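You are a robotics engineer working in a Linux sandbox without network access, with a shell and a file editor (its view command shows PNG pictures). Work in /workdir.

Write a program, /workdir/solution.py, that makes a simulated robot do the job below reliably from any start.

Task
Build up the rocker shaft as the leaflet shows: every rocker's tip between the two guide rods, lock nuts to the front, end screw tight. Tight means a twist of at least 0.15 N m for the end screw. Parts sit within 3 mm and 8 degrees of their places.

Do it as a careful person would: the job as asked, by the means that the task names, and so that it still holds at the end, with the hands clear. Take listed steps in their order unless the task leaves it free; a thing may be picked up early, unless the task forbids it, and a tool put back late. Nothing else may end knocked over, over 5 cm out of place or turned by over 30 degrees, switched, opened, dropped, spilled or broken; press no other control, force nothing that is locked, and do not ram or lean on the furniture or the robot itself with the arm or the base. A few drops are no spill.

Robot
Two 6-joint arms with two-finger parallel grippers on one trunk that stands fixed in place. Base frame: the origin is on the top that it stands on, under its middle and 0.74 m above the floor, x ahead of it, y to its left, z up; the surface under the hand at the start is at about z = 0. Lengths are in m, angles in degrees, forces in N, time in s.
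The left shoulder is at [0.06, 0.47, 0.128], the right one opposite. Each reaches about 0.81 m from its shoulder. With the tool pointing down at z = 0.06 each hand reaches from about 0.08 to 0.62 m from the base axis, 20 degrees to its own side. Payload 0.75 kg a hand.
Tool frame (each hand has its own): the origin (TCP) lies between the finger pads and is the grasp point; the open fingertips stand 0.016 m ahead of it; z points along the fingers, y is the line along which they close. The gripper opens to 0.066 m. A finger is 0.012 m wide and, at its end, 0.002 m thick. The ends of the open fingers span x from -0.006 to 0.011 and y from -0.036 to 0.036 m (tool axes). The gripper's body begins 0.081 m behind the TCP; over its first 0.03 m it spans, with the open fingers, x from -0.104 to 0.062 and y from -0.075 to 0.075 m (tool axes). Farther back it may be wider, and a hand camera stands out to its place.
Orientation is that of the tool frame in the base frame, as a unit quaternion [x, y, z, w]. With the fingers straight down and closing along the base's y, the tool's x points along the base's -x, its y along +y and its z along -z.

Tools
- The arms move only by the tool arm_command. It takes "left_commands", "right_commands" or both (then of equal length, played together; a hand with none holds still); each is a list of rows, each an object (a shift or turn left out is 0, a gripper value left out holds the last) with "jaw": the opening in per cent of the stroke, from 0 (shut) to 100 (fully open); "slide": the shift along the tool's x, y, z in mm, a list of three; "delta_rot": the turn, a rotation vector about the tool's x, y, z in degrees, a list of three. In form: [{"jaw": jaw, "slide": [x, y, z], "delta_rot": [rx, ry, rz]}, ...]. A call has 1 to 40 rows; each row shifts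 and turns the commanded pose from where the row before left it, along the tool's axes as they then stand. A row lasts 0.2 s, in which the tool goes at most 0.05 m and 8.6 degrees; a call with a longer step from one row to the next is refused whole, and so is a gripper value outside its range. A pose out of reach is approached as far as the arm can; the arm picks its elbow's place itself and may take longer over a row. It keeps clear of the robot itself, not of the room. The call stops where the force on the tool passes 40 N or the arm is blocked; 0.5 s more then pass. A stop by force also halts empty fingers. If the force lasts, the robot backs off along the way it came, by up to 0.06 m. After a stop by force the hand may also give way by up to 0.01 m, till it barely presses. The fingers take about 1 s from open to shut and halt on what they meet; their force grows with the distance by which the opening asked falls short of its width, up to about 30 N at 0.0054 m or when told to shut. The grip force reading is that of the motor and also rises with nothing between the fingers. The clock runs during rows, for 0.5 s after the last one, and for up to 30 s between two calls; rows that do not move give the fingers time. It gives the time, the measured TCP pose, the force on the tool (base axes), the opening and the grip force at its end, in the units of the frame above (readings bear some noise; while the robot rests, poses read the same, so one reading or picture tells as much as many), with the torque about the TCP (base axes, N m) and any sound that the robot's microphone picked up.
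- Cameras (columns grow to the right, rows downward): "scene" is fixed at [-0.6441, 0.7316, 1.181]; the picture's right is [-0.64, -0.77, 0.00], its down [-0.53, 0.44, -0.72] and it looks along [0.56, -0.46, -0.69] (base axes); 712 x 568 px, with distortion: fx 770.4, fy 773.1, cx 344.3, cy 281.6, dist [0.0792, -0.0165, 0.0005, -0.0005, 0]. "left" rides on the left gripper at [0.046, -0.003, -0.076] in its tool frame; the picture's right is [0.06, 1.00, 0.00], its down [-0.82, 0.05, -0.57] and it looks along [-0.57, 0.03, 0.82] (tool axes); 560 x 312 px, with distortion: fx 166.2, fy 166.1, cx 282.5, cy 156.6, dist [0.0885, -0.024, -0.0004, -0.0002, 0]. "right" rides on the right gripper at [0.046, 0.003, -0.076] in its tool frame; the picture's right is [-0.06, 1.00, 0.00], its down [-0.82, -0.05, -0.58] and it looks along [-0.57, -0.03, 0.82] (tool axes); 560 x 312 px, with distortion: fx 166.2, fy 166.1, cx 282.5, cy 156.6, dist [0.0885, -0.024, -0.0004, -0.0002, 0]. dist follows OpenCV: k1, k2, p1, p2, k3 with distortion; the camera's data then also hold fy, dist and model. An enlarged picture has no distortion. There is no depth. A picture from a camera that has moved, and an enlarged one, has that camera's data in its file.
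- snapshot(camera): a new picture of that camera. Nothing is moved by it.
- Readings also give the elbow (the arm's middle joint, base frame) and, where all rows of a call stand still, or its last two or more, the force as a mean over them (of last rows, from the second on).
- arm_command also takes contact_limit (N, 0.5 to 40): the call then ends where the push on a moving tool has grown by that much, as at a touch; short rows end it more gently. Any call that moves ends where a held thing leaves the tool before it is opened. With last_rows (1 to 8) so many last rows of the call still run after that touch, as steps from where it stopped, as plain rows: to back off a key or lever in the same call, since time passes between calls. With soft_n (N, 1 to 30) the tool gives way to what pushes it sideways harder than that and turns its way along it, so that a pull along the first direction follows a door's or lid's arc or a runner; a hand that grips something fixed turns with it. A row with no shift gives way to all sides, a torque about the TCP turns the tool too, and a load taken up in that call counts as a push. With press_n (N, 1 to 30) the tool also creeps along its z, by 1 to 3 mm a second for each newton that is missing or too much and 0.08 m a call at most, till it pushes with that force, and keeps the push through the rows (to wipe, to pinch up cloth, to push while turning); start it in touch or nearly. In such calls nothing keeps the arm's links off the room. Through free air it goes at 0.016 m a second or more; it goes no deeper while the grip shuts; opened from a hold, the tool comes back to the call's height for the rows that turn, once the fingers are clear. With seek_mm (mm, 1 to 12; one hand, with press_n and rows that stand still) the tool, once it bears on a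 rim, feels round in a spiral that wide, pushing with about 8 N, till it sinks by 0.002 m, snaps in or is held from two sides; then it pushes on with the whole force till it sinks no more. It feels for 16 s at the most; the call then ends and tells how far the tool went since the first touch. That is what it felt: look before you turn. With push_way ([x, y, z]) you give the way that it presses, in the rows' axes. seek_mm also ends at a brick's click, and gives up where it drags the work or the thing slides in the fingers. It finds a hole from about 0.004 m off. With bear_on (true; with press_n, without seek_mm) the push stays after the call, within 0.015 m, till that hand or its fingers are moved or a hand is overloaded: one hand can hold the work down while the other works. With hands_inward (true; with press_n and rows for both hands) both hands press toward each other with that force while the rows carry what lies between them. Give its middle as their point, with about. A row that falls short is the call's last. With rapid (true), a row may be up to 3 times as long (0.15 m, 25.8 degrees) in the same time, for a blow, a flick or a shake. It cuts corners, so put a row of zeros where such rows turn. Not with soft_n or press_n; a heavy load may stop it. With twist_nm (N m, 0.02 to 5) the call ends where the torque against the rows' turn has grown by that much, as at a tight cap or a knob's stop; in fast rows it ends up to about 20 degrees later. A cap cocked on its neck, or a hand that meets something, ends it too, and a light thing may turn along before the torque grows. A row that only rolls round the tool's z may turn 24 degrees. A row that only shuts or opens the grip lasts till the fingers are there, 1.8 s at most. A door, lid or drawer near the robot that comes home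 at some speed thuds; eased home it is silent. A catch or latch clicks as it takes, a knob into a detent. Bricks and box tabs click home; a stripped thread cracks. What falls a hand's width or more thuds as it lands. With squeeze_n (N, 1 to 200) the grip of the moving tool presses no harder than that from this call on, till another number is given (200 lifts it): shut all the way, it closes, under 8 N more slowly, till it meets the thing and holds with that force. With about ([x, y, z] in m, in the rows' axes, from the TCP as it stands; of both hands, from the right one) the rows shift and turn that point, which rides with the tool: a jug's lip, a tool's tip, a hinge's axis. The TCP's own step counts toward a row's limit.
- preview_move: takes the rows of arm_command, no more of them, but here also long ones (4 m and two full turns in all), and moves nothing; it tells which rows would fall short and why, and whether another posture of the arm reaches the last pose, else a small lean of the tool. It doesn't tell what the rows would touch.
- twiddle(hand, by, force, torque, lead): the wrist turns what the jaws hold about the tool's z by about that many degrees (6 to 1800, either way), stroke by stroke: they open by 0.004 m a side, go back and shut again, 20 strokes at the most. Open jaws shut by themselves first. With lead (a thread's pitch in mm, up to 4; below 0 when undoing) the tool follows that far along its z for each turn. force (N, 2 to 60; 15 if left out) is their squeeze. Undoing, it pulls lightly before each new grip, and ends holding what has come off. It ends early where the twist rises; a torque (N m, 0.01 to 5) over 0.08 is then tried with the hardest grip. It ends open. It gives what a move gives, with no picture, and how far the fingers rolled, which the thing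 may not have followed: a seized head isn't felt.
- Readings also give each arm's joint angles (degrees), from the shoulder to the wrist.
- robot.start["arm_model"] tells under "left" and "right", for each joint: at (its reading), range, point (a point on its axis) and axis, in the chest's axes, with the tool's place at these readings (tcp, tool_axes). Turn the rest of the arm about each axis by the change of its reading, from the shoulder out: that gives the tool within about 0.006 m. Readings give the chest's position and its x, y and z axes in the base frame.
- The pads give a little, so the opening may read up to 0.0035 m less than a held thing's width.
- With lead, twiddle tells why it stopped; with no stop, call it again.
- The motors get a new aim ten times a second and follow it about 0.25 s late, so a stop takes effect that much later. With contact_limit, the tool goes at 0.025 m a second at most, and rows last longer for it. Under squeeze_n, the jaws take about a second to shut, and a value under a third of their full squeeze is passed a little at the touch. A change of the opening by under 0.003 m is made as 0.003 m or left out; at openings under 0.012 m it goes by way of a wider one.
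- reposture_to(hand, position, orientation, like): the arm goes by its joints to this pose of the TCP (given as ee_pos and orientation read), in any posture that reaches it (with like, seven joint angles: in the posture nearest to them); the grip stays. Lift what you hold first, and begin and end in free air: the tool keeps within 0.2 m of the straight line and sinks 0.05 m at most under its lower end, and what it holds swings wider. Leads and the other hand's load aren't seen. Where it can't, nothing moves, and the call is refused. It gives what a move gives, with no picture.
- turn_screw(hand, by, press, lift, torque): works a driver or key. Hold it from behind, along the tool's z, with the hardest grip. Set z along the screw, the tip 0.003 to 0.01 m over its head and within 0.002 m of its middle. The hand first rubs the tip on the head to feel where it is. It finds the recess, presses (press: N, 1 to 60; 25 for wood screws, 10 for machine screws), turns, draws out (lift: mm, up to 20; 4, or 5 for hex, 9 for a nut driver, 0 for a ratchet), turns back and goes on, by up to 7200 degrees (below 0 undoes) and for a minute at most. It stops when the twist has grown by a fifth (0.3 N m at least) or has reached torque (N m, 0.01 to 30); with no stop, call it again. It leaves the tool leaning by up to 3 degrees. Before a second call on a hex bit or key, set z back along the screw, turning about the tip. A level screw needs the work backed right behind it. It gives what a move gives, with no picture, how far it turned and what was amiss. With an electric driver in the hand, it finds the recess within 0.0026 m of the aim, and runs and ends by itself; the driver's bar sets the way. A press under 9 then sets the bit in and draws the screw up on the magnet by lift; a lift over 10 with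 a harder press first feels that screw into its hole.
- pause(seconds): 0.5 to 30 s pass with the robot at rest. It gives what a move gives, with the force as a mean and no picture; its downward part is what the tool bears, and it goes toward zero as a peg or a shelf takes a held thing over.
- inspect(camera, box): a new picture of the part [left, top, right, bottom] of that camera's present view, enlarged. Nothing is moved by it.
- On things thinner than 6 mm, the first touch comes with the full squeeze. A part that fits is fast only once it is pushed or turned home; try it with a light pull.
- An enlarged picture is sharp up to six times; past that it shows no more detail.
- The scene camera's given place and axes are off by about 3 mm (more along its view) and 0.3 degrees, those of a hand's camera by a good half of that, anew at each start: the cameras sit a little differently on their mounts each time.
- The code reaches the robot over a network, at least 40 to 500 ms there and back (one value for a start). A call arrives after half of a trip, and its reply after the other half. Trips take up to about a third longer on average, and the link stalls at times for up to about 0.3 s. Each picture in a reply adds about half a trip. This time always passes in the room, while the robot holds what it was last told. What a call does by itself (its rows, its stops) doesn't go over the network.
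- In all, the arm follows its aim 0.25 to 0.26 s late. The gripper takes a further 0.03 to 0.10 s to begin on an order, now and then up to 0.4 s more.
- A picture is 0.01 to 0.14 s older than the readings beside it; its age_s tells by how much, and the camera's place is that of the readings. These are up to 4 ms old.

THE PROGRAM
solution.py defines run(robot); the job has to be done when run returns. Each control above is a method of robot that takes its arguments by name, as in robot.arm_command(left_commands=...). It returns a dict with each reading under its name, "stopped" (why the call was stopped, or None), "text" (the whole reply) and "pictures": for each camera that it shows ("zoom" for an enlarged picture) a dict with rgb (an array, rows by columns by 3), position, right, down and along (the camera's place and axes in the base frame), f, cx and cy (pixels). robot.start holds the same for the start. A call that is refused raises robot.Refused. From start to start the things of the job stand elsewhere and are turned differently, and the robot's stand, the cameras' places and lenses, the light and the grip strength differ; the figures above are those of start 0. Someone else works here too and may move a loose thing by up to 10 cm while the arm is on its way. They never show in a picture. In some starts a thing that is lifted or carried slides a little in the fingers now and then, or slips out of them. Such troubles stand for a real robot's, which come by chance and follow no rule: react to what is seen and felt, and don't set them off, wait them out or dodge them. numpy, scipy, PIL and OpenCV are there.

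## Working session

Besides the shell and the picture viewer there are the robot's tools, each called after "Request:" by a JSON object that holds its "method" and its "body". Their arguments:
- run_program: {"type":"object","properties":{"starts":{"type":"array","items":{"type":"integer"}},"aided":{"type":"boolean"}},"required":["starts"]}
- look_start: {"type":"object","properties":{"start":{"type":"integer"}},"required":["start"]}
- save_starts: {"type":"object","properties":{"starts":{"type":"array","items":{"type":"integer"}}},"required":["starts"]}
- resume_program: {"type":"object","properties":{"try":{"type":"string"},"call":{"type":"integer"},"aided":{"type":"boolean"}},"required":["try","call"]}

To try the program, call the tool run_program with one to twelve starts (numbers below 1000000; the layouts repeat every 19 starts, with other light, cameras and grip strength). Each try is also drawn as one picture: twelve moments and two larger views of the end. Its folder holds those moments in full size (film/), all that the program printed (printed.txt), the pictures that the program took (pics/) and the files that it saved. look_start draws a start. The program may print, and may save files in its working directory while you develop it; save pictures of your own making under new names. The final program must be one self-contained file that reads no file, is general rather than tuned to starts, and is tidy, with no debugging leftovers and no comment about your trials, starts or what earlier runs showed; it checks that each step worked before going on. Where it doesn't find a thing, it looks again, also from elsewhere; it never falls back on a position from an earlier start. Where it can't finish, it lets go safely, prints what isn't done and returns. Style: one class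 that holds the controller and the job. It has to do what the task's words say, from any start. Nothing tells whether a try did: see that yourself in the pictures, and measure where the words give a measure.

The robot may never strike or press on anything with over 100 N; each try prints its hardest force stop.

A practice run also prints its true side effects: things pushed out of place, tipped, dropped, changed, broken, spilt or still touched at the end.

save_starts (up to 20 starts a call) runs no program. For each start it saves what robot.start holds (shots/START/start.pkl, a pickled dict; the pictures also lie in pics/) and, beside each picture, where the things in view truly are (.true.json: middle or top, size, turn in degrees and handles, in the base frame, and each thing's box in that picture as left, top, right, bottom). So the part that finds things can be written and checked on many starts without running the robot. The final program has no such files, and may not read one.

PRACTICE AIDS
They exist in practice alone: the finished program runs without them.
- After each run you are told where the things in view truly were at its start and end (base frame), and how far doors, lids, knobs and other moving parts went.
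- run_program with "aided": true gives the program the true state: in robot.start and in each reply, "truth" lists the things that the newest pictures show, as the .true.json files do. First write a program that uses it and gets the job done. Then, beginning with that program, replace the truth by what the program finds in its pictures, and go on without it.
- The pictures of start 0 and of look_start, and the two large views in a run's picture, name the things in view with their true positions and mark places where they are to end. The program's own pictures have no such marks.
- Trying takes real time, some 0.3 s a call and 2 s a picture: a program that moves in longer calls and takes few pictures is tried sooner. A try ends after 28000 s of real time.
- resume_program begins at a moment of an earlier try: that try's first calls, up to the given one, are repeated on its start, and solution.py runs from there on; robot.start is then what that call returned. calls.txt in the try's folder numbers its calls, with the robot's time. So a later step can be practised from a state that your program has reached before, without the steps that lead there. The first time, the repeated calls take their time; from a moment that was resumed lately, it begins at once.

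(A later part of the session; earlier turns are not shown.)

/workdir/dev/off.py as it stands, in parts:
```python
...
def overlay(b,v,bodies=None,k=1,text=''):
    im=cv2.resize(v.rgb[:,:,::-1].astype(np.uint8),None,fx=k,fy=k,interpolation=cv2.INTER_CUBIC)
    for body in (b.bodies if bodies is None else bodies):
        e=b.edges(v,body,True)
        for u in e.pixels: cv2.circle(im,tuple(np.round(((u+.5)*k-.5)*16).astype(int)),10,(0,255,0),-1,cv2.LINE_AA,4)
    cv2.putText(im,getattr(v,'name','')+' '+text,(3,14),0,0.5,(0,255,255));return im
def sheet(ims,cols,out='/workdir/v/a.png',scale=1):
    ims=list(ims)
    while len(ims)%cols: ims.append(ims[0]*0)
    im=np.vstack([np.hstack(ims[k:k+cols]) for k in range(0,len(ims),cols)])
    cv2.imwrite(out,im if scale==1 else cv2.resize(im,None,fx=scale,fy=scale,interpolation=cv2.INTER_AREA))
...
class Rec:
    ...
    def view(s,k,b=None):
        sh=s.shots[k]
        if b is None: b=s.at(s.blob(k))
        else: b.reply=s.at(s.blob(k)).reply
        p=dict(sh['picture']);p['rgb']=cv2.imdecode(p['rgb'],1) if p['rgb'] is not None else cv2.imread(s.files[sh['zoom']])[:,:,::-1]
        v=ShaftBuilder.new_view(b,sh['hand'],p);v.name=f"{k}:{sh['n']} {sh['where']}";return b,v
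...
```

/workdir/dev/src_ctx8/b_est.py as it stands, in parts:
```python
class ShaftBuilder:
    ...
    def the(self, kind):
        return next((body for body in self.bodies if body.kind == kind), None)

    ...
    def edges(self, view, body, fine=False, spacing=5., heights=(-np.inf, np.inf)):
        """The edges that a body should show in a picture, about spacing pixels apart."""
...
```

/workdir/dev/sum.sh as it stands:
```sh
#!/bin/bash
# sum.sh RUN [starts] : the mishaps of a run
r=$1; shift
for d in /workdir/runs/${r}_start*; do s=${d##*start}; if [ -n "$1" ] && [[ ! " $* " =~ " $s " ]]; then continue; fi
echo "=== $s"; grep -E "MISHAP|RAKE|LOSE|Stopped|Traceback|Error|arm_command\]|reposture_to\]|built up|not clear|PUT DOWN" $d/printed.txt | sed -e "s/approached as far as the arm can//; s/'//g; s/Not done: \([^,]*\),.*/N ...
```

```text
start 35: the program ran to its end; ended at 1434 s after 834 calls; force stops 0; side effects: none; picture: runs/037_start35/film.png
truly, at the start (base frame, m): thrust collar middle [0.15, -0.005, 0.005], turned -119.0 degrees; exhaust rocker middle [0.074, 0.184, 0.008], turned -116.0 degrees; shaft pedestal middle [0.092, -0.095, 0.01], turned -84.0 degrees; intake rocker middle [0.087, 0.083, 0.008], turned -102.0 degrees; spacer sleeve middle [0.079, -0.257, 0.01], turned -69.0 degrees; intake rocker middle [0.208, 0.153, 0.008], turned -115.0 degrees; shaft pedestal middle [0.171, -0.184, 0.01], turned -94.0 degrees; exhaust rocker middle [0.195, 0.283, 0.008], turned -96.0 degrees; spacer sleeve middle [0.17, -0.238, 0.01], turned -98.0 degrees; exhaust rocker middle [0.253, 0.252, 0.008], turned -97.0 degrees; shaft pedestal middle [0.48, -0.109, 0.01], turned -58.0 degrees; intake rocker middle [0.375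, 0.079, 0.008], turned -85.0 degrees; thrust collar middle [0.226, -0.126, 0.005], turned -108.0 degrees; shaft end cap middle [0.275, -0.21, 0.006], turned -52.0 degrees; end screw middle [0.29, -0.388, 0.031], turned -68.0 degrees; hex key middle [0.355, -0.361, 0.048], turned -68.0 degrees
truly, at the end (base frame, m): thrust collar middle [0.25, 0.005, 0.247], turned 159.0 degrees; exhaust rocker middle [0.249, -0.001, 0.198], turned -91.0 degrees; shaft pedestal middle [0.257, 0.005, 0.216], turned -90.0 degrees; intake rocker middle [0.249, -0.001, 0.234], turned -90.0 degrees; spacer sleeve middle [0.25, 0.005, 0.18], turned 174.0 degrees; intake rocker middle [0.249, -0.001, 0.09], turned -89.0 degrees; shaft pedestal middle [0.257, 0.005, 0.144], turned -91.0 degrees; exhaust rocker middle [0.248, 0.0, 0.162], turned -94.0 degrees; spacer sleeve middle [0.25, 0.005, 0.108], turned 87.0 degrees; exhaust rocker middle [0.249, -0.001, 0.054], turned -86.0 degrees; shaft pedestal middle [0.257, 0.005, 0.072], turned -91.0 degrees; intake rocker middle [0.248, -0.001, 0.126], turned -95.0 degrees; thrust collar middle [0.25, 0.005, 0.041], turned -178.0 degrees; shaft end cap middle [0.25, 0.005, 0.259], turned -57.0 degrees; end screw middle [0.25, 0.005, 0.26], turned 163.0 degrees; hex key middle [0.354, -0.361, 0.048], turned -66.0 degrees
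.2, -0.5, -0.1] T=[0.16, 0.1, 0.11] w=15.4 g=6.8
[827 t=1417 v216]  nudge z 19.0 err [ 0.47  0.6   0.05 -0.62 -0.7  -1.34] F=[-6.7, 2.4, 0.1] T=[-0.03, -0.01, -0.13] w=15.4 g=6.2
[828 t=1418 v216]  nudge z 12.5 err [-1.01  0.99 -1.19  0.05 -0.21 -0.91] F=[0.2, -2.5, 4.5] T=[0.05, 0.24, 0.02] w=15.4 g=7.1
[829 t=1419 v216]  nudge z 6.0 err [-0.55  0.32 -0.71 -0.41 -0.21 -1.92] F=[2.6, -1.6, 7.1] T=[-0.15, 0.06, -0.09] w=15.4 g=6.5
[830 t=1421 v216]  jaws 36 F=[-4.3, 0.5, -0.8] T=[0.04, -0.21, -0.09] w=35.4 g=0.0
[831 t=1424 v216]  slide [ 365.85 -394.2   121.85] err [ 0.38  0.03  0.64 -0.24 -0.38 -0.08] F=[-1.5, 0.9, -5.8] T=[0.05, -0.23, 0.0] w=35.4 g=0.0
[832 t=1424 v217]  track key ok p [ 351.46 -361.79    5.39] axis [ 0.44 -0.66] yaw -65.6 agree 0.95   jig [246.56   3.43]
[832 t=1424 v217]  track block ok p [ 351.57 -361.56   -0.01] axis [-0. -0.] yaw -67.4 agree 0.97   jig [246.56   3.43]
The rocker shaft is built up and its end screw is tight.
[832 t=1424 v217] MARK clear_hands

start 36: the program ran to its end; ended at 959 s after 615 calls; force stops 0; side effects: rs screw is still touched; picture: runs/037_start36/film.png
truly, at the start (base frame, m): thrust collar middle [0.162, -0.062, 0.005], turned -107.0 degrees; exhaust rocker middle [0.089, 0.305, 0.008], turned -60.0 degrees; shaft pedestal middle [0.095, -0.142, 0.01], turned -122.0 degrees; intake rocker middle [0.047, 0.182, 0.008], turned -92.0 degrees; spacer sleeve middle [0.131, -0.215, 0.01], turned -107.0 degrees; intake rocker middle [0.326, 0.09, 0.008], turned -91.0 degrees; shaft pedestal middle [0.318, -0.04, 0.01], turned -78.0 degrees; exhaust rocker middle [0.185, 0.303, 0.008], turned -109.0 degrees; spacer sleeve middle [0.236, -0.177, 0.01], turned -82.0 degrees; exhaust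 rocker middle [0.316, 0.323, 0.008], turned -91.0 degrees; shaft pedestal middle [0.334, -0.116, 0.01], turned -75.0 degrees; intake rocker middle [0.411, 0.076, 0.008], turned -129.0 degrees; thrust collar middle [0.239, -0.061, 0.005], turned -91.0 degrees; shaft end cap middle [0.184, -0.131, 0.006], turned -105.0 degrees; end screw middle [0.193, -0.317, 0.031], turned -76.0 degrees; hex key middle [0.261, -0.3, 0.048], turned -76.0 degrees
truly, at the end (base frame, m): thrust collar middle [0.2, 0.055, 0.247], turned -166.0 degrees; exhaust rocker middle [0.199, 0.049, 0.198], turned -90.0 degrees; shaft pedestal middle [0.207, 0.055, 0.216], turned -92.0 degrees; intake rocker middle [0.199, 0.049, 0.234], turned -90.0 degrees; spacer sleeve middle [0.2, 0.055, 0.18], turned 104.0 degrees; intake rocker middle [0.199, 0.049, 0.09], turned -85.0 degrees; shaft pedestal middle [0.207, 0.055, 0.144], turned -92.0 degrees; exhaust rocker middle [0.199, 0.049, 0.162], turned -90.0 degrees; spacer sleeve middle [0.2, 0.055, 0.108], turned 148.0 degrees; exhaust rocker middle [0.199, 0.049, 0.054], turned -90.0 degrees; shaft pedestal middle [0.207, 0.055, 0.072], turned -91.0 degrees; intake rocker middle [0.199, 0.049, 0.126], turned -88.0 degrees; thrust collar middle [0.2, 0.055, 0.041], turned 151.0 degrees; shaft end cap middle [0.2, 0.055, 0.259], turned 126.0 degrees; end screw middle [0.199, 0.054, 0.297], turned 129.0 degrees; leaflet middle [0.496, 0.422, 0.133], turned -105.0 degrees
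eturn super().put_down(part)
                              ~~~~~~~~~~~~~~~~^^^^^^
  File "solution.py", line 1521, in put_down
    place = self.staging_place(hand, grip, part) or next(self.free_places(hand, grip, part), part.came_from)
            ~~~~~~~~~~~~~~~~~~^^^^^^^^^^^^^^^^^^
  File "solution.py", line 1381, in staging_place
    for place in self.free_places(hand, grip, part):
                 ~~~~~~~~~~~~~~~~^^^^^^^^^^^^^^^^^^
  File "solution.py", line 1365, in free_places
    handy = self.jig.p * [0, 1, 0] + [290, SIDE[hand] * (170 if self.can_thread(hand) else -130), 0]
                                                                ~~~~~~~~~~~~~~~^^^^^^
  File "solution.py", line 1338, in can_thread
    return self.next_height() > THREADED - SHORT_FALL or self.lifts[OTHER[hand]] is not None
           ~~~~~~~~~~~~~~~~^^
  File "solution.py", line 1305, in next_height
    if ORDER[len(self.stack)] == 'cap':
       ~~~~~^^^^^^^^^^^^^^^^^
IndexError: list index out of range

start 20: the program ran to its end; ended at 1535 s after 771 calls; force stops 0; side effects: none; picture: runs/037_start20/film.png
truly, at the start (base frame, m): thrust collar middle [0.105, 0.004, 0.005], turned -87.0 degrees; exhaust rocker middle [0.01, 0.254, 0.008], turned -65.0 degrees; shaft pedestal middle [0.087, -0.11, 0.01], turned -109.0 degrees; intake rocker middle [0.083, 0.174, 0.008], turned -84.0 degrees; spacer sleeve middle [0.11, -0.242, 0.01], turned -79.0 degrees; intake rocker middle [0.328, 0.086, 0.008], turned -100.0 degrees; shaft pedestal middle [0.294, -0.04, 0.01], turned -126.0 degrees; exhaust rocker middle [0.201, 0.325, 0.008], turned -76.0 degrees; spacer sleeve middle [0.314, -0.121, 0.01], turned -103.0 degrees; exhaust rocker middle [0.203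, 0.199, 0.008], turned -74.0 degrees; shaft pedestal middle [0.412, -0.058, 0.01], turned -95.0 degrees; intake rocker middle [0.286, 0.227, 0.008], turned -57.0 degrees; thrust collar middle [0.185, -0.079, 0.005], turned -107.0 degrees; shaft end cap middle [0.184, -0.155, 0.006], turned -71.0 degrees; end screw middle [0.272, -0.281, 0.031], turned -112.0 degrees; hex key middle [0.337, -0.307, 0.048], turned -112.0 degrees
truly, at the end (base frame, m): thrust collar middle [0.2, 0.055, 0.247], turned -165.0 degrees; exhaust rocker middle [0.199, 0.049, 0.198], turned -90.0 degrees; shaft pedestal middle [0.207, 0.055, 0.216], turned -87.0 degrees; intake rocker middle [0.199, 0.05, 0.234], turned -91.0 degrees; spacer sleeve middle [0.2, 0.055, 0.18], turned 151.0 degrees; intake rocker middle [0.199, 0.049, 0.126], turned -89.0 degrees; shaft pedestal middle [0.207, 0.055, 0.144], turned -91.0 degrees; exhaust rocker middle [0.199, 0.049, 0.162], turned -86.0 degrees; spacer sleeve middle [0.2, 0.055, 0.108], turned 125.0 degrees; exhaust rocker middle [0.199, 0.049, 0.054], turned -86.0 degrees; shaft pedestal middle [0.207, 0.055, 0.072], turned -93.0 degrees; intake rocker middle [0.199, 0.049, 0.09], turned -85.0 degrees; thrust collar middle [0.2, 0.055, 0.041], turned -180.0 degrees; shaft end cap middle [0.2, 0.055, 0.259], turned 136.0 degrees; end screw middle [0.2, 0.055, 0.26], turned 93.0 degrees; hex key middle [0.338, -0.307, 0.048], turned -111.0 degrees
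3.6, -1.7, 1.9] T=[0.14, 0.1, -0.04] w=15.6 g=6.7
[764 t=1518 v217]  nudge z 19.0 err [-0.32 -1.28  0.81 -0.22 -0.49  0.32] F=[2.6, 0.1, 3.0] T=[0.03, 0.1, 0.07] w=15.6 g=6.0
[765 t=1519 v217]  nudge z 12.5 err [ 0.86  0.54  0.88  0.14 -0.63 -0.5 ] F=[0.2, 2.0, 3.7] T=[-0.06, 0.04, -0.13] w=15.6 g=6.3
[766 t=1521 v217]  nudge z 6.0 err [-1.05 -0.24 -0.53 -0.35 -0.72 -0.46] F=[-3.2, 0.2, 2.0] T=[-0.12, -0.07, -0.14] w=15.6 g=6.2
[767 t=1522 v217]  jaws 36 F=[-2.4, 0.8, 0.7] T=[0.01, -0.01, -0.19] w=35.5 g=0.1
[768 t=1525 v217]  slide [ 328.67 -338.69  116.65] err [-0.35  0.79 -0.49 -0.05  0.05  0.39] F=[-0.2, -0.6, -6.3] T=[0.1, -0.04, 0.07] w=35.5 g=0.0
[769 t=1525 v218]  track key ok p [ 339.53 -303.32    5.74] axis [-0.07 -0.56] yaw -110.7 agree 0.97   jig [201.66  58.33]
[769 t=1525 v218]  track block ok p [ 339.46 -303.16   -0.  ] axis [ 0. -0.] yaw -111.8 agree 1.00   jig [201.66  58.33]
The rocker shaft is built up and its end screw is tight.
[769 t=1525 v218] MARK clear_hands

start 19: the program ran to its end; ended at 1430 s after 938 calls; force stops 0; side effects: none; picture: runs/037_start19/film.png
truly, at the start (base frame, m): thrust collar middle [0.092, -0.115, 0.005], turned -106.0 degrees; exhaust rocker middle [0.027, 0.161, 0.008], turned -78.0 degrees; shaft pedestal middle [-0.002, -0.153, 0.01], turned -91.0 degrees; intake rocker middle [0.095, 0.197, 0.008], turned -89.0 degrees; spacer sleeve middle [0.152, -0.199, 0.01], turned -124.0 degrees; intake rocker middle [0.164, 0.143, 0.008], turned -89.0 degrees; shaft pedestal middle [0.06, -0.195, 0.01], turned -99.0 degrees; exhaust rocker middle [0.149, 0.26, 0.008], turned -91.0 degrees; spacer sleeve middle [0.098, -0.273, 0.01], turned -121.0 degrees; exhaust rocker middle [0.205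, 0.29, 0.008], turned -98.0 degrees; shaft pedestal middle [0.255, -0.082, 0.01], turned -72.0 degrees; intake rocker middle [0.28, 0.03, 0.008], turned -67.0 degrees; thrust collar middle [0.177, -0.123, 0.005], turned -93.0 degrees; shaft end cap middle [0.275, -0.158, 0.006], turned -105.0 degrees; end screw middle [0.261, -0.342, 0.031], turned -78.0 degrees; hex key middle [0.329, -0.328, 0.048], turned -78.0 degrees
truly, at the end (base frame, m): thrust collar middle [0.15, 0.005, 0.247], turned -156.0 degrees; exhaust rocker middle [0.149, -0.001, 0.198], turned -90.0 degrees; shaft pedestal middle [0.157, 0.005, 0.216], turned -90.0 degrees; intake rocker middle [0.149, -0.001, 0.126], turned -86.0 degrees; spacer sleeve middle [0.15, 0.006, 0.108], turned 90.0 degrees; intake rocker middle [0.149, -0.001, 0.09], turned -90.0 degrees; shaft pedestal middle [0.157, 0.005, 0.144], turned -93.0 degrees; exhaust rocker middle [0.149, -0.001, 0.162], turned -88.0 degrees; spacer sleeve middle [0.15, 0.005, 0.18], turned 119.0 degrees; exhaust rocker middle [0.149, -0.001, 0.054], turned -85.0 degrees; shaft pedestal middle [0.157, 0.005, 0.072], turned -92.0 degrees; intake rocker middle [0.149, -0.001, 0.234], turned -90.0 degrees; thrust collar middle [0.15, 0.005, 0.041], turned 179.0 degrees; shaft end cap middle [0.15, 0.005, 0.259], turned 135.0 degrees; end screw middle [0.15, 0.005, 0.26], turned -164.0 degrees; hex key middle [0.326, -0.329, 0.048], turned -76.0 degrees
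=[1.0, 1.2, 3.1] T=[-0.12, 0.04, -0.06] w=22.8 g=6.1
[931 t=1420 v253]  nudge z 19.0 err [ 0.39 -0.1   0.21  0.64 -0.21 -1.26] F=[-0.4, -2.1, 1.5] T=[-0.09, 0.12, 0.07] w=22.8 g=6.0
[932 t=1421 v253]  nudge z 12.5 err [ 0.24 -0.29  0.21  0.5   0.23 -1.53] F=[2.3, 0.8, 2.2] T=[-0.02, 0.17, 0.01] w=22.8 g=5.9
[933 t=1422 v253]  nudge z 6.0 err [ 0.49  0.07  0.15  0.8   0.15 -1.57] F=[2.1, 1.0, 4.7] T=[0.02, 0.15, 0.06] w=22.8 g=6.0
[934 t=1423 v253]  jaws 36 F=[-0.2, -0.9, 3.0] T=[0.06, 0.17, 0.07] w=35.8 g=0.0
[935 t=1426 v253]  slide [ 347.14 -280.29  119.6 ] err [ 0.1   0.49  0.2   0.16 -0.21 -0.15] F=[-8.6, -7.3, -1.8] T=[0.06, -0.16, 0.03] w=35.8 g=0.1
[936 t=1426 v254]  track key ok p [ 326.29 -324.16    5.4 ] axis [-0.15 -0.56] yaw -77.6 agree 0.74   jig [148.27   8.78]
[936 t=1426 v254]  track block ok p [ 326.62 -324.75    0.  ] axis [-0. -0.] yaw -77.8 agree 1.00   jig [148.27   8.78]
The rocker shaft is built up and its end screw is tight.
[936 t=1426 v254] MARK clear_hands

start 25: the program ran to its end; ended at 1359 s after 898 calls; force stops 0; side effects: none; picture: runs/037_start25/film.png
truly, at the start (base frame, m): thrust collar middle [0.152, -0.074, 0.005], turned -118.0 degrees; exhaust rocker middle [0.136, 0.313, 0.008], turned -122.0 degrees; shaft pedestal middle [0.081, -0.128, 0.01], turned -71.0 degrees; intake rocker middle [0.071, 0.117, 0.008], turned -83.0 degrees; spacer sleeve middle [0.028, -0.212, 0.01], turned -69.0 degrees; intake rocker middle [0.311, 0.098, 0.008], turned -87.0 degrees; shaft pedestal middle [0.219, -0.126, 0.01], turned -93.0 degrees; exhaust rocker middle [0.214, 0.274, 0.008], turned -101.0 degrees; spacer sleeve middle [0.31, -0.128, 0.01], turned -111.0 degrees; exhaust rocker middle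 [0.311, 0.327, 0.008], turned -103.0 degrees; shaft pedestal middle [0.293, -0.059, 0.01], turned -66.0 degrees; intake rocker middle [0.285, 0.199, 0.008], turned -89.0 degrees; thrust collar middle [0.21, -0.074, 0.005], turned -90.0 degrees; shaft end cap middle [0.356, -0.18, 0.006], turned -105.0 degrees; end screw middle [0.112, -0.312, 0.031], turned -60.0 degrees; hex key middle [0.173, -0.277, 0.048], turned -60.0 degrees
truly, at the end (base frame, m): thrust collar middle [0.2, 0.055, 0.247], turned 159.0 degrees; exhaust rocker middle [0.199, 0.049, 0.198], turned -90.0 degrees; shaft pedestal middle [0.207, 0.055, 0.216], turned -91.0 degrees; intake rocker middle [0.199, 0.049, 0.234], turned -91.0 degrees; spacer sleeve middle [0.2, 0.055, 0.18], turned -176.0 degrees; intake rocker middle [0.199, 0.049, 0.09], turned -85.0 degrees; shaft pedestal middle [0.207, 0.055, 0.144], turned -92.0 degrees; exhaust rocker middle [0.199, 0.049, 0.054], turned -85.0 degrees; spacer sleeve middle [0.2, 0.055, 0.108], turned 121.0 degrees; exhaust rocker middle [0.198, 0.049, 0.162], turned -94.0 degrees; shaft pedestal middle [0.207, 0.055, 0.072], turned -89.0 degrees; intake rocker middle [0.199, 0.049, 0.126], turned -85.0 degrees; thrust collar middle [0.2, 0.055, 0.041], turned -119.0 degrees; shaft end cap middle [0.2, 0.055, 0.259], turned 125.0 degrees; end screw middle [0.2, 0.055, 0.26], turned 165.0 degrees; hex key middle [0.173, -0.278, 0.048], turned 120.0 degrees
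F=[-0.7, 1.4, 3.4] T=[-0.03, 0.1, 0.1] w=23.1 g=7.3
[891 t=1343 v232]  nudge z 19.0 err [-0.06 -0.33 -0.56  0.37 -0.1  -1.03] F=[-0.9, 1.7, 2.2] T=[-0.09, 0.1, -0.06] w=23.1 g=7.2
[892 t=1344 v232]  nudge z 12.5 err [-0.66  0.03 -0.3   0.34  0.14 -0.76] F=[0.3, 0.4, 3.6] T=[-0.07, 0.13, -0.07] w=23.1 g=7.0
[893 t=1346 v232]  nudge z 6.0 err [ 1.29  0.77 -0.7   0.84 -0.8  -0.92] F=[0.0, 0.1, 2.9] T=[-0.1, -0.04, -0.02] w=23.1 g=7.0
[894 t=1347 v232]  jaws 36 F=[-0.1, 0.7, 1.8] T=[-0.19, 0.04, 0.01] w=36.2 g=0.1
[895 t=1349 v232]  slide [ 210.11 -276.    117.14] err [ 0.31 -0.73  0.15  0.2  -0.32 -0.12] F=[-6.9, -4.2, -1.3] T=[0.21, -0.1, 0.01] w=36.2 g=0.0
[896 t=1349 v233]  track key ok p [ 168.64 -273.65    5.18] axis [-1.08  0.07] yaw 121.5 agree 0.79   jig [195.41  58.22]
[896 t=1349 v233]  track block ok p [ 167.09 -273.24    0.  ] axis [-0.  0.] yaw -59.8 agree 0.99   jig [195.41  58.22]
The rocker shaft is built up and its end screw is tight.
[896 t=1349 v233] MARK clear_hands
```

```bash
cd /workdir; dev/sum.sh 037
```

```text
=== 19
   [168 arm_command] stopped in row 6 (left hand): the held thing left the tool; the commanded pose is now the measured one stopped in row 6 (left hand): the held thing l
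[168 t=296 v65] MISHAP the arm was stopped on its way [mount, thread, travel]
[169 t=297 v65] LOSE intake [279.74  32.7  147.46]
[407 t=648 v135] RAKE [130.   0.   0.] exhaust [ 25.71 170.51] yaw -78 left cost 3.1 0 lean 36 head -110 [ 72.47  13.56 123.17  36.66  66.18  41.65]
[419 t=678 v138] LOSE exhaust [155.65 170.48  -0.  ]
[464 t=748 v153] PUT DOWN
[516 t=826 v169] MISHAP the intake did not go onto the shaft [mount, thread]
   [660 arm_command] stopped in row 5 (left hand): the held thing left the tool; the commanded pose is now the measured one stopped in row 5 (left hand): the held thing l
[732 t=1138 v214] MISHAP the screw does not run down [run_screw_down]
The rocker shaft is built up and its end screw is tight.
=== 20
[307 t=625 v104] PUT DOWN
[383 t=774 v127] PUT DOWN
   [613 arm_command] stopped in row 9 (left hand): the held thing left the tool; the commanded pose is now the measured one stopped in row 9 (left hand): the held thing l
   [626 arm_command] stopped in row 1 (left hand): the held thing left the tool; the commanded pose is now the measured one stopped in row 1 (left hand): the held thing l
The rocker shaft is built up and its end screw is tight.
=== 23
   [94 arm_command] stopped in row 7 (left hand): the held thing left the tool; the commanded pose is now the measured one stopped in row 7 (left hand): the held thing le
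[94 t=176 v39] MISHAP the arm was stopped on its way [mount, thread, travel]
[95 t=177 v39] LOSE exhaust [247.13 177.78 151.19]
[111 t=200 v46] PUT DOWN
   [339 arm_command] stopped in row 5 (right hand): the held thing left the tool; the commanded pose is now the measured one stopped in row 5 (right hand): the held thing
[339 t=594 v113] MISHAP the arm was stopped on its way [mount, thread, travel]
[340 t=595 v113] LOSE pedestal [ 286.11 -106.24  109.66]
[402 t=700 v130] PUT DOWN
   [461 arm_command] stopped in row 6 (right hand): the held thing left the tool; the commanded pose is now the measured one stopped in row 6 (right hand): the held thing
[462 t=809 v146] LOSE sleeve [ 124.22 -192.48   76.49]
[505 t=876 v159] RAKE [130.   0.   0.] exhaust [ 22.17 256.32] yaw -86 left cost 2.3 0 lean 30 head -100 [ 72.02  -2.31 142.37  32.61  58.8   45.91]
[516 t=908 v162] LOSE exhaust [151.71 256.13  -0.01]
   [719 arm_command] stopped in row 2 (left hand): the held thing left the tool; the commanded pose is now the measured one stopped in row 2 (left hand): the held thing l
The rocker shaft is built up and its end screw is tight.
=== 25
[40 t=78 v24] LOSE collar [148.14 -69.9   -0.01]
[40 t=78 v24] LOSE collar [148.14 -69.9   -0.01]
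[40 t=78 v24] MISHAP the collar is no longer where it was [mount, fetch, pick, approach, approach, look]
[363 t=558 v112] PUT DOWN
   [364 arm_command] stopped in row 9 (left hand): the held thing left the tool; the commanded pose is now the measured one stopped in row 9 (left hand): the held thing l
[364 t=561 v112] MISHAP the arm was stopped on its way [mount, fetch, put_down, put_down, travel]
[365 t=562 v112] LOSE exhaust [270.31 225.64  38.91]
[454 t=693 v137] MISHAP the fingers did not catch the exhaust [mount, fetch, pick]
[457 t=700 v138] LOSE exhaust [135.06 320.12  -0.  ]
[457 t=700 v138] LOSE exhaust [135.06 320.12  -0.  ]
[457 t=700 v138] MISHAP the exhaust is no longer where it was [mount, fetch, pick, approach, approach, look]
[506 t=767 v152] PUT DOWN
   [509 arm_command] stopped in row 4 (right hand): the held thing left the tool; the commanded pose is now the measured one stopped in row 4 (right hand): the held thing
[509 t=773 v153] MISHAP the arm was stopped [mount, fetch, put_down, put_down, slide, slide]
[510 t=774 v153] LOSE pedestal [ 295.79 -124.92   11.75]
   [703 arm_command] stopped in row 6 (left hand): the held thing left the tool; the commanded pose is now the measured one stopped in row 6 (left hand): the held thing l
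The rocker shaft is built up and its end screw is tight.
=== 30
[43 t=90 v26] LOSE collar [190.16 -67.12  -0.01]
[43 t=90 v26] MISHAP the collar is no longer where it was [mount, fetch, pick, approach, approach, look]
[115 t=209 v47] PUT DOWN
[366 t=665 v120] PUT DOWN
[440 t=789 v140] RAKE [112.58  65.     0.  ] exhaust [ -9.37 187.73] yaw -100 left cost 9.1 0 lean -46 head 110 [  73.87    7.81  139.39   54.36   58.55 -139.71]
[455 t=832 v143] LOSE exhaust [103.58 253.     0.01]
[609 t=1098 v192] MISHAP the screw is not where the hand took it [set_screw, insert, see_held]
[612 t=1101 v193] MISHAP the screw is not where the hand took it [set_screw, insert, see_held]
Stopped: the screw is not where the hand took it. ND the end screw
Traceback (most recent call last):
IndexError: list index out of range
=== 31
[326 t=642 v110] PUT DOWN
[412 t=816 v136] PUT DOWN
   [624 arm_command] stopped in row 9 (left hand): the held thing left the tool; the commanded pose is now the measured one stopped in row 9 (left hand): the held thing l
   [639 arm_command] stopped in row 9 (left hand): the held thing left the tool; the commanded pose is now the measured one stopped in row 9 (left hand): the held thing l
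The rocker shaft is built up and its end screw is tight.
=== 32
   [54 arm_command] stopped in row 4 (left hand): the held thing left the tool; the commanded pose is now the measured one stopped in row 4 (left hand): the held thing le
[54 t=131 v29] MISHAP the arm was stopped on its way [mount, thread, travel]
[55 t=132 v29] LOSE collar [213.42 161.84 101.91]
   [72 arm_command] stopped in row 17 (left hand): the held thing left the tool; the commanded pose is now the measured one heard: thud | stopped in row 17 (left hand): t
[72 t=163 v36] MISHAP the arm was stopped on its way [mount, thread, travel]
[73 t=164 v36] LOSE collar [143.93  16.41 300.54]
[358 t=644 v122] PUT DOWN
[439 t=786 v146] PUT DOWN
[468 t=835 v155] LOSE pedestal [-86.01  77.35  -0.  ]
[468 t=835 v155] MISHAP the pedestal is out of reach [mount, fetch, rake]
[495 t=871 v173] LOSE pedestal [-85.94  77.22  -0.  ]
[495 t=871 v173] MISHAP the pedestal is out of reach [mount, fetch, rake]
[567 t=962 v227] LOSE pedestal [-86.    77.23  -0.  ]
Stopped: the pedestal is out of reach. ND part 11 (pedestal)
=== 33
[318 t=666 v108] PUT DOWN
[401 t=828 v133] PUT DOWN
   [636 arm_command] stopped in row 6 (left hand): the held thing left the tool; the commanded pose is now the measured one stopped in row 6 (left hand): the held thing l
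   [650 arm_command] stopped in row 1 (left hand): the held thing left the tool; the commanded pose is now the measured one stopped in row 1 (left hand): the held thing l
The rocker shaft is built up and its end screw is tight.
=== 34
[397 t=717 v130] PUT DOWN
[456 t=813 v148] RAKE [  0. 100.   0.] intake [86.52 72.18] yaw -78 left cost 10.5 0 lean 36 head -40 [ 73.74   8.3  131.56  61.85  28.18  73.42]
[466 t=844 v151] LOSE intake [ 86.37 172.26  -0.01]
   [604 arm_command] stopped in row 9 (left hand): the held thing left the tool; the commanded pose is now the measured one stopped in row 9 (left hand): the held thing l
The rocker shaft is built up and its end screw is tight.
=== 35
[125 t=224 v50] PUT DOWN
[469 t=795 v147] RAKE [  33.65 -125.57    0.  ] collar [146.75  -7.01] yaw -4 right cost 17.6 0 lean -46 head -80 [  72.12   16.77  125.73  109.09   15.97 -127.3 ]
[484 t=840 v150] LOSE collar [ 180.34 -132.65   -0.02]
   [613 arm_command] stopped in row 9 (left hand): the held thing left the tool; the commanded pose is now the measured one stopped in row 9 (left hand): the held thing l
   [656 arm_command] stopped in row 1 (left hand): the held thing left the tool; the commanded pose is now the measured one stopped in row 1 (left hand): the held thing l
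The rocker shaft is built up and its end screw is tight.
=== 36
[363 t=602 v117] MISHAP the sleeve did not go onto the shaft [mount, thread]
[404 t=656 v127] PUT DOWN
[449 t=726 v141] PUT DOWN
[460 t=743 v144] LOSE cap [ 185.83 -128.     -0.  ]
[592 t=938 v185] MISHAP the screw is not where the hand took it [set_screw, insert, see_held]
[596 t=943 v186] MISHAP the screw is not where the hand took it [set_screw, insert, see_held]
Stopped: the screw is not where the hand took it. ND the end screw
Traceback (most recent call last):
IndexError: list index out of range
=== 37
[194 t=324 v70] MISHAP the intake did not go onto the shaft [mount, thread]
[345 t=563 v114] PUT DOWN
[375 t=606 v124] MISHAP the exhaust did not go onto the shaft [mount, thread]
[438 t=702 v141] PUT DOWN
[482 t=769 v155] RAKE [125.57 -33.65   0.  ] pedestal [-21.14 -81.43] yaw -81 right cost 11.3 0 lean -60 head 60 [  70.78   12.97  122.75   67.94   67.35 -132.74]
[486 t=783 v157] LOSE pedestal [-21.14 -81.43  -0.  ]
[486 t=783 v157] MISHAP the pedestal is no longer where it was [mount, fetch, rake, approach, approach, look]
[546 t=865 v185] RAKE [125.57 -33.65   0.  ] pedestal [-21.15 -81.51] yaw -81 right cost 11.4 0 lean -60 head 60 [  71.76   12.75  123.23   68.84   66.36 -132.74]
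[550 t=879 v187] LOSE pedestal [-21.15 -81.51  -0.  ]
[550 t=879 v187] MISHAP the pedestal is no longer where it was [mount, fetch, rake, approach, approach, look]
[610 t=961 v216] RAKE [125.57 -33.65   0.  ] pedestal [-21.4  -81.05] yaw -82 right cost 11.3 0 lean -60 head 60 [  71.63   12.47  123.49   68.78   66.28 -132.87]
[614 t=975 v218] LOSE pedestal [-21.4  -81.05  -0.  ]
[669 t=1052 v246] RAKE [125.57 -33.65   0.  ] pedestal [-21.54 -80.83] yaw -82 right cost 11.3 0 lean -60 head 60 [  71.65   12.5   123.36   68.78   66.22 -132.8 ]
[673 t=1067 v248] LOSE pedestal [-21.54 -80.83   0.  ]
[850 t=1328 v336] RAKE [125.57 -33.65   0.  ] pedestal [-21.92 -80.59] yaw -82 right cost 11.4 0 lean -60 head 60 [  71.72   12.62  123.3    68.83   66.28 -132.73]
Stopped: the pedestal is no longer where it was. ND part 11 (pedestal)
```

```bash
cd /workdir; grep -n "MARK set_screw" -A60 runs/037_start30/printed.txt | cut -c1-230 | head -90
```

```text
476:[593 t=1065 v187] MARK set_screw 
477-[593 t=1065 v187] PICK screw [ 223.2  -290.63] yaw -80 right cost 0.2 33 lean 34 head -15 [ 58.86   9.69 118.79  -7.74  82.56 -18.85]
478-[594 t=1067 v187]  jaws 33 F=[2.1, 5.9, 4.5] T=[-0.08, 0.04, -0.02] w=31.7 g=0.0
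479-[597 t=1075 v189]  track screw ok p [ 223.52 -288.58   36.  ] axis [0. 0.] yaw -80.9 agree 1.00   jig [156.92  48.52]
480-[597 t=1075 v189]  track block ok p [ 292.38 -276.13   -0.  ] axis [-0. -0.] yaw -79.9 agree 0.96   jig [156.92  48.52]
481-[598 t=1078 v189]  slide [ 224.54 -278.75   67.5 ] err [-0.39 -1.41 -0.1  -0.11 -0.1   0.05] F=[-1.2, 1.1, 3.6] T=[-0.13, 0.06, 0.17] w=31.7 g=0.1
482-[599 t=1078 v190]  track screw ok p [ 223.6  -288.64   36.  ] axis [0. 0.] yaw -81.0 agree 0.93   jig [156.91  48.52]
483-[599 t=1078 v190]  track block ok p [ 292.4  -276.14   -0.01] axis [-0. -0.] yaw -79.8 agree 0.95   jig [156.91  48.52]
484-[600 t=1079 v190]  settle [-0.19 -1.48 -0.36 -0.1  -0.11 -0.03] -> [-0.19 -0.77  0.13 -0.1  -0.12 -0.04] 1 moves
485-[601 t=1081 v190]  slide [ 224.64 -278.81   54.  ] err [-1.28  0.66 -0.3   0.19 -0.09  0.38] F=[0.9, 1.1, 3.5] T=[-0.05, 0.21, 0.05] w=31.7 g=0.1
486-[604 t=1084 v190]  settle [-1.28  0.66 -0.8   0.19 -0.09  0.38] -> [-0.11  0.81  1.09  0.49 -0.02  0.07] 3 moves
487-[605 t=1086 v190]  jaws 0 F=[4.5, 5.6, 0.1] T=[-0.02, 0.11, 0.07] w=10.4 g=33.0
488-[606 t=1089 v190]  slide [ 224.79 -279.16   92.93] err [-0.33 -0.78  0.15  0.04 -0.12  0.05] F=[-0.6, -1.2, -5.6] T=[0.1, -0.19, -0.04] w=10.4 g=32.6
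489-[607 t=1089 v191]  track screw ok p [ 224.67 -289.18   74.99] axis [0.65 2.68] yaw -81.0 agree 1.00 inhand [-0.87 -0.62 20.73] jig [156.91  48.52]
490-[609 t=1098 v192]  track screw unseen p [158.25  48.27 300.12] axis [ 0.22 -0.36] yaw 120.0 agree 1.00 inhand [-0.87 -0.64 20.73] jig [156.92  48.52]
491-[609 t=1098 v192] MISHAP the screw is not where the hand took it ['set_screw', 'insert', 'see_held']
492-[610 t=1100 v192]  jaws 0 F=[-2.2, -10.1, -5.6] T=[-0.07, 0.04, 0.13] w=10.4 g=32.9
493-Trying again: the screw is not where the hand took it
494-[612 t=1101 v193]  track screw unseen p [157.37  49.17 297.  ] axis [-0.17  0.  ] yaw 120.0 agree 1.00 inhand [-0.87 -0.64 20.73] jig [156.92  48.52]
495-[612 t=1101 v193] MISHAP the screw is not where the hand took it ['set_screw', 'insert', 'see_held']
496-[613 t=1102 v193]  jaws 0 F=[1.1, 3.0, 4.2] T=[-0.05, 0.07, 0.19] w=10.4 g=33.5
497-[614 t=1104 v193]  slide [160.5   39.58 315.72] err [ 0.14  0.24 -0.79  0.1  -0.1   0.11] F=[-0.9, -5.9, -4.2] T=[-0.08, 0.02, 0.21] w=10.4 g=32.6
498-Trying again: the screw is not where the hand took it
499-[616 t=1105 v194]  track screw unseen p [156.56  49.49 296.59] axis [ 0.15 -0.09] yaw 119.9 agree 1.00 inhand [-0.87 -0.64 20.73] jig [156.92  48.52]
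500-[616 t=1105 v194] MISHAP the screw is not where the hand took it ['set_screw', 'insert', 'see_held']
501-[617 t=1106 v194]  jaws 0 F=[5.5, 15.2, 9.2] T=[-0.11, -0.05, -0.14] w=10.4 g=32.7
502-[618 t=1108 v194]  slide [159.67  39.69 315.68] err [ 0.02  0.07  0.1  -0.13  0.01 -0.06] F=[2.5, 4.3, -1.4] T=[-0.22, 0.03, -0.03] w=10.4 g=32.9
503-Trying again: the screw is not where the hand took it
504-[620 t=1109 v195]  track screw unseen p [156.34  48.83 297.64] axis [-0.01 -0.09] yaw 119.9 agree 1.00 inhand [-0.87 -0.64 20.73] jig [156.92  48.52]
505-[620 t=1109 v195] MISHAP the screw is not where the hand took it ['set_screw', 'insert', 'see_held']
506-[621 t=1110 v195]  jaws 0 F=[-3.1, -10.0, -7.0] T=[0.12, 0.09, -0.11] w=10.4 g=32.9
507-Trying again: the screw is not where the hand took it
508-[623 t=1112 v196]  track screw unseen p [157.26  49.07 298.1 ] axis [-0.14  0.01] yaw 120.0 agree 1.00 inhand [-0.87 -0.64 20.73] jig [156.92  48.52]
509-[623 t=1112 v196] MISHAP the screw is not where the hand took it ['set_screw', 'insert', 'see_held']
510-[624 t=1113 v196]  jaws 0 F=[-5.4, -11.6, -8.5] T=[0.1, 0.13, -0.15] w=10.4 g=33.0
511-Trying again: the screw is not where the hand took it
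512-[626 t=1114 v197]  track screw unseen p [157.13  48.17 297.94] axis [-0.04  0.28] yaw 120.1 agree 1.00 inhand [-0.87 -0.64 20.73] jig [156.92  48.53]
513-[626 t=1114 v197] MISHAP the screw is not where the hand took it ['set_screw', 'insert', 'see_held']
514-[627 t=1116 v197]  jaws 0 F=[3.2, 12.9, 4.4] T=[0.04, -0.06, -0.13] w=10.4 g=33.0
515-Trying again: the screw is not where the hand took it
516-[629 t=1117 v198]  track screw unseen p [157.23  47.67 298.21] axis [-0.02  0.27] yaw 120.0 agree 1.00 inhand [-0.87 -0.64 20.73] jig [156.92  48.53]
517-[629 t=1117 v198] MISHAP the screw is not where the hand took it ['set_screw', 'insert', 'see_held']
518-[630 t=1119 v198]  jaws 0 F=[1.7, 7.9, 2.6] T=[0.06, -0.04, -0.12] w=10.4 g=32.6
519-Stopped: the screw is not where the hand took it. Not done: the end screw, running the screw down, setting the key, tightening, putting the key back.
520-[630 t=1119 v198] MARK clear_hands 
521-[631 t=1120 v198] PUT DOWN
522-Traceback (most recent call last):
523-  File "solution.py", line 2110, in run
524-    main(b)
525-    ~~~~^^^
526-  File "solution.py", line 2118, in main
527-    b.build()
528-    ~~~~~~~^^
529-  File "solution.py", line 1979, in build
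530-    self.persist(self.clear_hands)
531-    ~~~~~~~~~~~~^^^^^^^^^^^^^^^^^^
532-  File "solution.py", line 2064, in persist
533-    s.mark(step.__name__ + ' ' + ' '.join(map(str, a))); return super().persist(step, *a)
534-                                                                ~~~~~~~~~~~~~~~^^^^^^^^^^
535-  File "solution.py", line 1948, in persist
536-    return step(*arguments)
```

```bash
cd /workdir; grep -n "MARK set_screw" -A60 runs/037_start36/printed.txt | cut -c1-230 | head -48; cat dev/show.py; cat dev/off.py
```

```text
463:[569 t=899 v177] MARK set_screw 
464-[569 t=899 v177] PICK screw [ 197.18 -313.94] yaw -76 right cost 0.3 33 lean 34 head -15 [ 63.51   4.84 127.25 -14.68  79.73 -20.69]
465-[570 t=901 v177]  jaws 33 F=[-3.0, -11.0, -7.2] T=[0.14, -0.04, 0.06] w=32.1 g=0.1
466-[573 t=910 v179]  track screw ok p [ 195.66 -313.61   36.  ] axis [-0.  0.] yaw -74.9 agree 1.00   jig [201.94  57.44]
467-[573 t=910 v179]  track block ok p [ 263.77 -297.01    0.  ] axis [-0. -0.] yaw -76.3 agree 1.00   jig [201.94  57.44]
468-[574 t=912 v179]  slide [ 195.64 -303.73   67.5 ] err [-0.58 -1.17 -0.14  0.19  0.02  0.27] F=[1.9, 0.2, 3.2] T=[-0.1, 0.04, -0.05] w=32.1 g=0.0
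469-[575 t=912 v180]  track screw ok p [ 195.55 -313.91   36.  ] axis [-0.  0.] yaw -75.8 agree 0.97   jig [201.94  57.44]
470-[575 t=912 v180]  track block ok p [ 263.62 -297.24    0.  ] axis [ 0. -0.] yaw -76.3 agree 1.00   jig [201.94  57.44]
471-[576 t=914 v180]  settle [-0.81 -1.73 -0.08  0.12  0.05 -0.62] -> [ 0.58 -1.02  0.32  0.12  0.26 -1.02] 1 moves
472-[577 t=915 v180]  slide [ 195.69 -304.03   54.  ] err [ 0.92  0.09  0.13  0.03 -0.05 -0.13] F=[-0.1, 1.2, 4.3] T=[-0.15, 0.05, 0.12] w=32.1 g=0.1
473-[578 t=916 v180]  jaws 0 F=[-0.3, 0.2, 3.0] T=[0.13, -0.02, 0.09] w=10.3 g=32.6
474-[579 t=920 v180]  slide [ 194.55 -304.31   93.76] err [-0.16  1.51  1.25  0.14  0.02  0.09] F=[-0.1, -0.6, -6.4] T=[0.12, -0.17, -0.03] w=10.3 g=33.0
475-[580 t=920 v181]  track screw ok p [ 194.41 -317.46   73.98] axis [-0.1   3.07] yaw -75.9 agree 1.00 inhand [-0.79  0.13 21.79] jig [201.94  57.44]
476-[582 t=928 v182]  track screw ok p [201.87  58.06 300.07] axis [-0.19  1.06] yaw 108.0 agree 1.00 inhand [-1.04  0.18 21.25] jig [201.94  57.44]
477-[583 t=928 v183]  track screw ok p [201.92  57.87 300.24] axis [-0.41  2.55] yaw 107.9 agree 1.00 inhand [-1.07  0.24 20.74] jig [201.94  57.43]
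478-[584 t=931 v183]  nudge z 271.7 err [1.07 1.41 0.91 0.36 0.55 0.96] F=[5.5, 15.7, 8.2] T=[-0.13, 0.16, -0.05] w=10.3 g=32.9
479-[587 t=934 v183]  settle [ 1.07  1.41 -3.09  0.36  0.55  0.96] -> [-0.49  0.36  1.29  0.26  0.5   0.86] 3 moves
480-[589 t=936 v184]  nudge z 263.2 err [-0.05  0.44 -0.53  0.54  0.1   0.81] F=[-0.7, 1.9, 4.5] T=[-0.09, 0.0, -0.11] w=10.3 g=32.3
481-[590 t=937 v184]  nudge z 260.7 err [-0.06  0.58 -1.9   0.72 -0.02  0.69] F=[-1.4, -1.7, 2.2] T=[0.0, 0.14, 0.0] w=10.3 g=33.0
482-[591 t=938 v184]  nudge z 260.7 err [-0.68  0.45  0.24  0.87  0.14  0.74] F=[-0.3, -0.1, 3.5] T=[0.02, 0.06, -0.04] w=10.3 g=33.0
483-[592 t=938 v185]  track screw unseen p [202.71  57.61 277.71] axis [-0.13  0.87] yaw 107.2 agree 1.00 inhand [-1.07  0.24 20.74] jig [201.94  57.42]
484-[592 t=938 v185] MISHAP the screw is not where the hand took it ['set_screw', 'insert', 'see_held']
485-[593 t=939 v185]  jaws 0 F=[1.0, 3.0, 4.8] T=[-0.03, 0.11, -0.01] w=10.3 g=32.8
486-[594 t=942 v185]  slide [202.87  47.21 315.58] err [-1.17  0.33 -0.31 -0.09  0.34  0.23] F=[-4.3, -14.2, -9.1] T=[0.13, -0.02, 0.1] w=10.3 g=33.4
487-Trying again: the screw is not where the hand took it
488-[596 t=943 v186]  track screw unseen p [201.99  57.11 299.48] axis [ 0.22 -0.18] yaw 114.0 agree 1.00 inhand [-1.07  0.24 20.74] jig [201.94  57.42]
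489-[596 t=943 v186] MISHAP the screw is not where the hand took it ['set_screw', 'insert', 'see_held']
490-[597 t=944 v186]  jaws 0 F=[-5.8, -10.8, -7.0] T=[0.04, -0.07, -0.18] w=10.3 g=32.8
491-Trying again: the screw is not where the hand took it
492-[599 t=945 v187]  track screw unseen p [201.88  58.6  297.74] axis [ 0.01 -0.26] yaw 114.0 agree 0.64 inhand [-1.07  0.24 20.74] jig [201.95  57.42]
493-[599 t=945 v187] MISHAP the screw is not where the hand took it ['set_screw', 'insert', 'see_held']
494-[600 t=946 v187]  jaws 0 F=[2.3, 2.2, 4.4] T=[-0.13, 0.16, -0.01] w=10.3 g=33.0
495-[601 t=947 v187]  slide [202.94  48.05 315.37] err [-0.12 -0.35  1.02  0.27  0.1   0.03] F=[-0.9, -5.4, -2.6] T=[-0.15, 0.1, -0.07] w=10.3 g=32.7
496-Trying again: the screw is not where the hand took it
497-[603 t=948 v188]  track screw unseen p [202.53  58.16 301.54] axis [-0.13 -0.59] yaw 114.1 agree 0.71 inhand [-1.07  0.24 20.74] jig [201.95  57.42]
498-[603 t=948 v188] MISHAP the screw is not where the hand took it ['set_screw', 'insert', 'see_held']
499-[604 t=950 v188]  jaws 0 F=[4.5, 11.8, 5.2] T=[-0.15, 0.06, 0.08] w=10.3 g=32.9
500-Trying again: the screw is not where the hand took it
501-[606 t=950 v189]  track screw unseen p [201.65  57.62 293.67] axis [0.39 0.84] yaw 113.9 agree 1.00 inhand [-1.07  0.24 20.74] jig [201.95  57.42]
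502-[606 t=950 v189] MISHAP the screw is not where the hand took it ['set_screw', 'insert', 'see_held']
503-[607 t=952 v189]  jaws 0 F=[-1.8, -6.6, -2.2] T=[0.06, -0.14, 0.06] w=10.3 g=33.1
504-[608 t=953 v189]  slide [203.11  47.41 315.58] err [-0.63 -1.29 -2.11 -0.34  0.1   0.11] F=[1.1, -0.3, 1.2] T=[-0.2, -0.03, 0.06] w=10.3 g=33.0
505-Trying again: the screw is not where the hand took it
506-[610 t=954 v190]  track screw unseen p [201.86  58.37 296.85] axis [0.1 0.2] yaw 113.8 agree 0.79 inhand [-1.07  0.24 20.74] jig [201.95  57.42]
507-[610 t=954 v190] MISHAP the screw is not where the hand took it ['set_screw', 'insert', 'see_held']
508-[611 t=955 v190]  jaws 0 F=[6.0, 16.0, 8.5] T=[-0.2, 0.05, -0.11] w=10.3 g=32.8
509-Trying again: the screw is not where the hand took it
510-[613 t=956 v191]  track screw unseen p [200.95  57.66 299.35] axis [-0.21 -0.08] yaw 114.0 agree 0.79 inhand [-1.07  0.24 20.74] jig [201.95  57.42]
# show.py RUN cols scale mode(raw|pre|post) idx...
from off import *
r=Rec(sys.argv[1]);cols=int(sys.argv[2]);sc=float(sys.argv[3]);mode=sys.argv[4]
idx=[]
for a in sys.argv[5:]:
    idx+=list(range(*map(int,a.split(':')))) if ':' in a else [int(a)]
ims=[]
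for k in idx or range(len(r.shots)):
    if k>=len(r.shots): break
    b,v=(r.after if mode=='post' else r.view)(k)
    ims.append(overlay(b,v,[] if mode=='raw' else None,max(sc,1)))
sheet(ims,cols,scale=min(sc,1))
# offline helpers
import sys,glob,pickle,json,time
import numpy as np,cv2
np.set_printoptions(suppress=True,linewidth=200,precision=2)
src=''.join(open(f).read() for f in sorted(glob.glob('/workdir/dev/src/*.py')))
exec(compile(src,'sol','exec'))
TRUTH=json.load(open('/workdir/dev/truth.json'))
KIND={'thrust collar':'collar','exhaust rocker':'exhaust','intake rocker':'intake','shaft pedestal':'pedestal','spacer sleeve':'sleeve','shaft end cap':'cap','end screw':'screw'}
def true_parts(ts):
    out=[]
    for t in ts:
        k=KIND.get(t['name'])
        if k in(None,'screw'): continue
        off={'exhaust':(6,-1),'intake':(6,-1),'pedestal':(0,6)}.get(k,(0,0));c=np.array(t['centre'])*1000-turn(2,t['yaw'])@[*off,0];c[2]=0
        out.append((k,c,t['yaw']))
    return out
def builder(i):
    return ShaftBuilder(Record(start=pickle.load(open(f'/workdir/shots/{i}/start.pkl','rb'))))
def oldview(b,run,name,hand):
    d=pickle.load(open(f'/workdir/runs/{run}/{name}.pkl','rb'));p=d['cam'];p['rgb']=cv2.imread(f'/workdir/runs/{run}/{name}.png')[:,:,::-1]
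    if 'dist' in p:
        K=np.array([[p['f'],0,p['cx']],[0,p['fy'],p['cy']],[0,0,1]]);K2=K.copy();K2[1,1]=p['f'];p['rgb']=cv2.undistort(p['rgb'].copy(),K,p['dist'],None,K2)
    b.reply=d['r'];v=b.new_view(hand,p);v.name=name;return v
def overlay(b,v,bodies=None,k=1,text=''):
    im=cv2.resize(v.rgb[:,:,::-1].astype(np.uint8),None,fx=k,fy=k,interpolation=cv2.INTER_CUBIC)
    for body in (b.bodies if bodies is None else bodies):
        e=b.edges(v,body,True)
        for u in e.pixels: cv2.circle(im,tuple(np.round(((u+.5)*k-.5)*16).astype(int)),10,(0,255,0),-1,cv2.LINE_AA,4)
    cv2.putText(im,getattr(v,'name','')+' '+text,(3,14),0,0.5,(0,255,255));return im
def sheet(ims,cols,out='/workdir/v/a.png',scale=1):
    ims=list(ims)
    while len(ims)%cols: ims.append(ims[0]*0)
    im=np.vstack([np.hstack(ims[k:k+cols]) for k in range(0,len(ims),cols)])
    cv2.imwrite(out,im if scale==1 else cv2.resize(im,None,fx=scale,fy=scale,interpolation=cv2.INTER_AREA))
exec(compile(open('/workdir/dev/hook.py').read(),'hook','exec'))
class Rec:
    def __init__(s,run):
        d=glob.glob(f'/workdir/runs/{run}') or glob.glob(f'/workdir/runs/{run}*') ; assert len(d)==1,d
        s.dir=d[0];s.__dict__.update(pickle.load(open(s.dir+'/rec.pkl','rb')))
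        s.files=sorted(glob.glob(s.dir+'/pics/*_zoom.png'),key=lambda f:int(f.split('/')[-1].split('_')[0]))
    def blob(s,k):
        sh=s.shots[k]
        if 'state' in sh: return sh['state']
        name,at,n=sh['blob'];f=open(s.dir+'/'+name,'rb');f.seek(at);return f.read(n)
    def at(s,blob):
        b=Debug.__new__(Debug);b.robot=Record(n=0,truth=None);b.shots=[];b.views=[];b.states={};b.load(blob);return b
    def view(s,k,b=None):
        sh=s.shots[k]
        if b is None: b=s.at(s.blob(k))
        else: b.reply=s.at(s.blob(k)).reply
        p=dict(sh['picture']);p['rgb']=cv2.imdecode(p['rgb'],1) if p['rgb'] is not None else cv2.imread(s.files[sh['zoom']])[:,:,::-1]
        v=ShaftBuilder.new_view(b,sh['hand'],p);v.name=f"{k}:{sh['n']} {sh['where']}";return b,v
    def after(s,k):
        """view k with the state as it was at the next picture"""
        b,v=s.view(k)
        b2=s.at(s.blob(k+1) if k+1<len(s.shots) else s.states[max(s.states)]);b2.reply=b.reply
        return b2,v
```

```bash
cd /workdir/dev; python3 - <<'E'
from off import *
for run,ks in (('037_start30',(190,191,192)),('037_start36',(181,184,185))):
    r=Rec(run)
    for k in ks:
        b,v=r.view(k); s=b.the('screw'); e=b.edges(v,s); print(run,k,len(e.points),e.share,e.pixel,v.size)
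ims=[]
for run,ks in (('037_start30',(190,191)),('037_start36',(181,184))):
    r=Rec(run)
    for k in ks:
        b,v=r.view(k); ims.append(overlay(b,v,None,1))
sheet(ims,2)
E
```

```text
037_start30 190 16 0.24615384615384617 0.19930760712451528 [560 312]
037_start30 191 14 0.21875 0.2006142847176832 [560 312]
037_start30 192 14 0.21875 0.20059513819329386 [560 312]
037_start36 181 15 0.234375 0.20100393174535666 [560 312]
037_start36 184 14 0.21875 0.20135534947496006 [560 312]
037_start36 185 14 0.21875 0.20136473214890535 [560 312]
```

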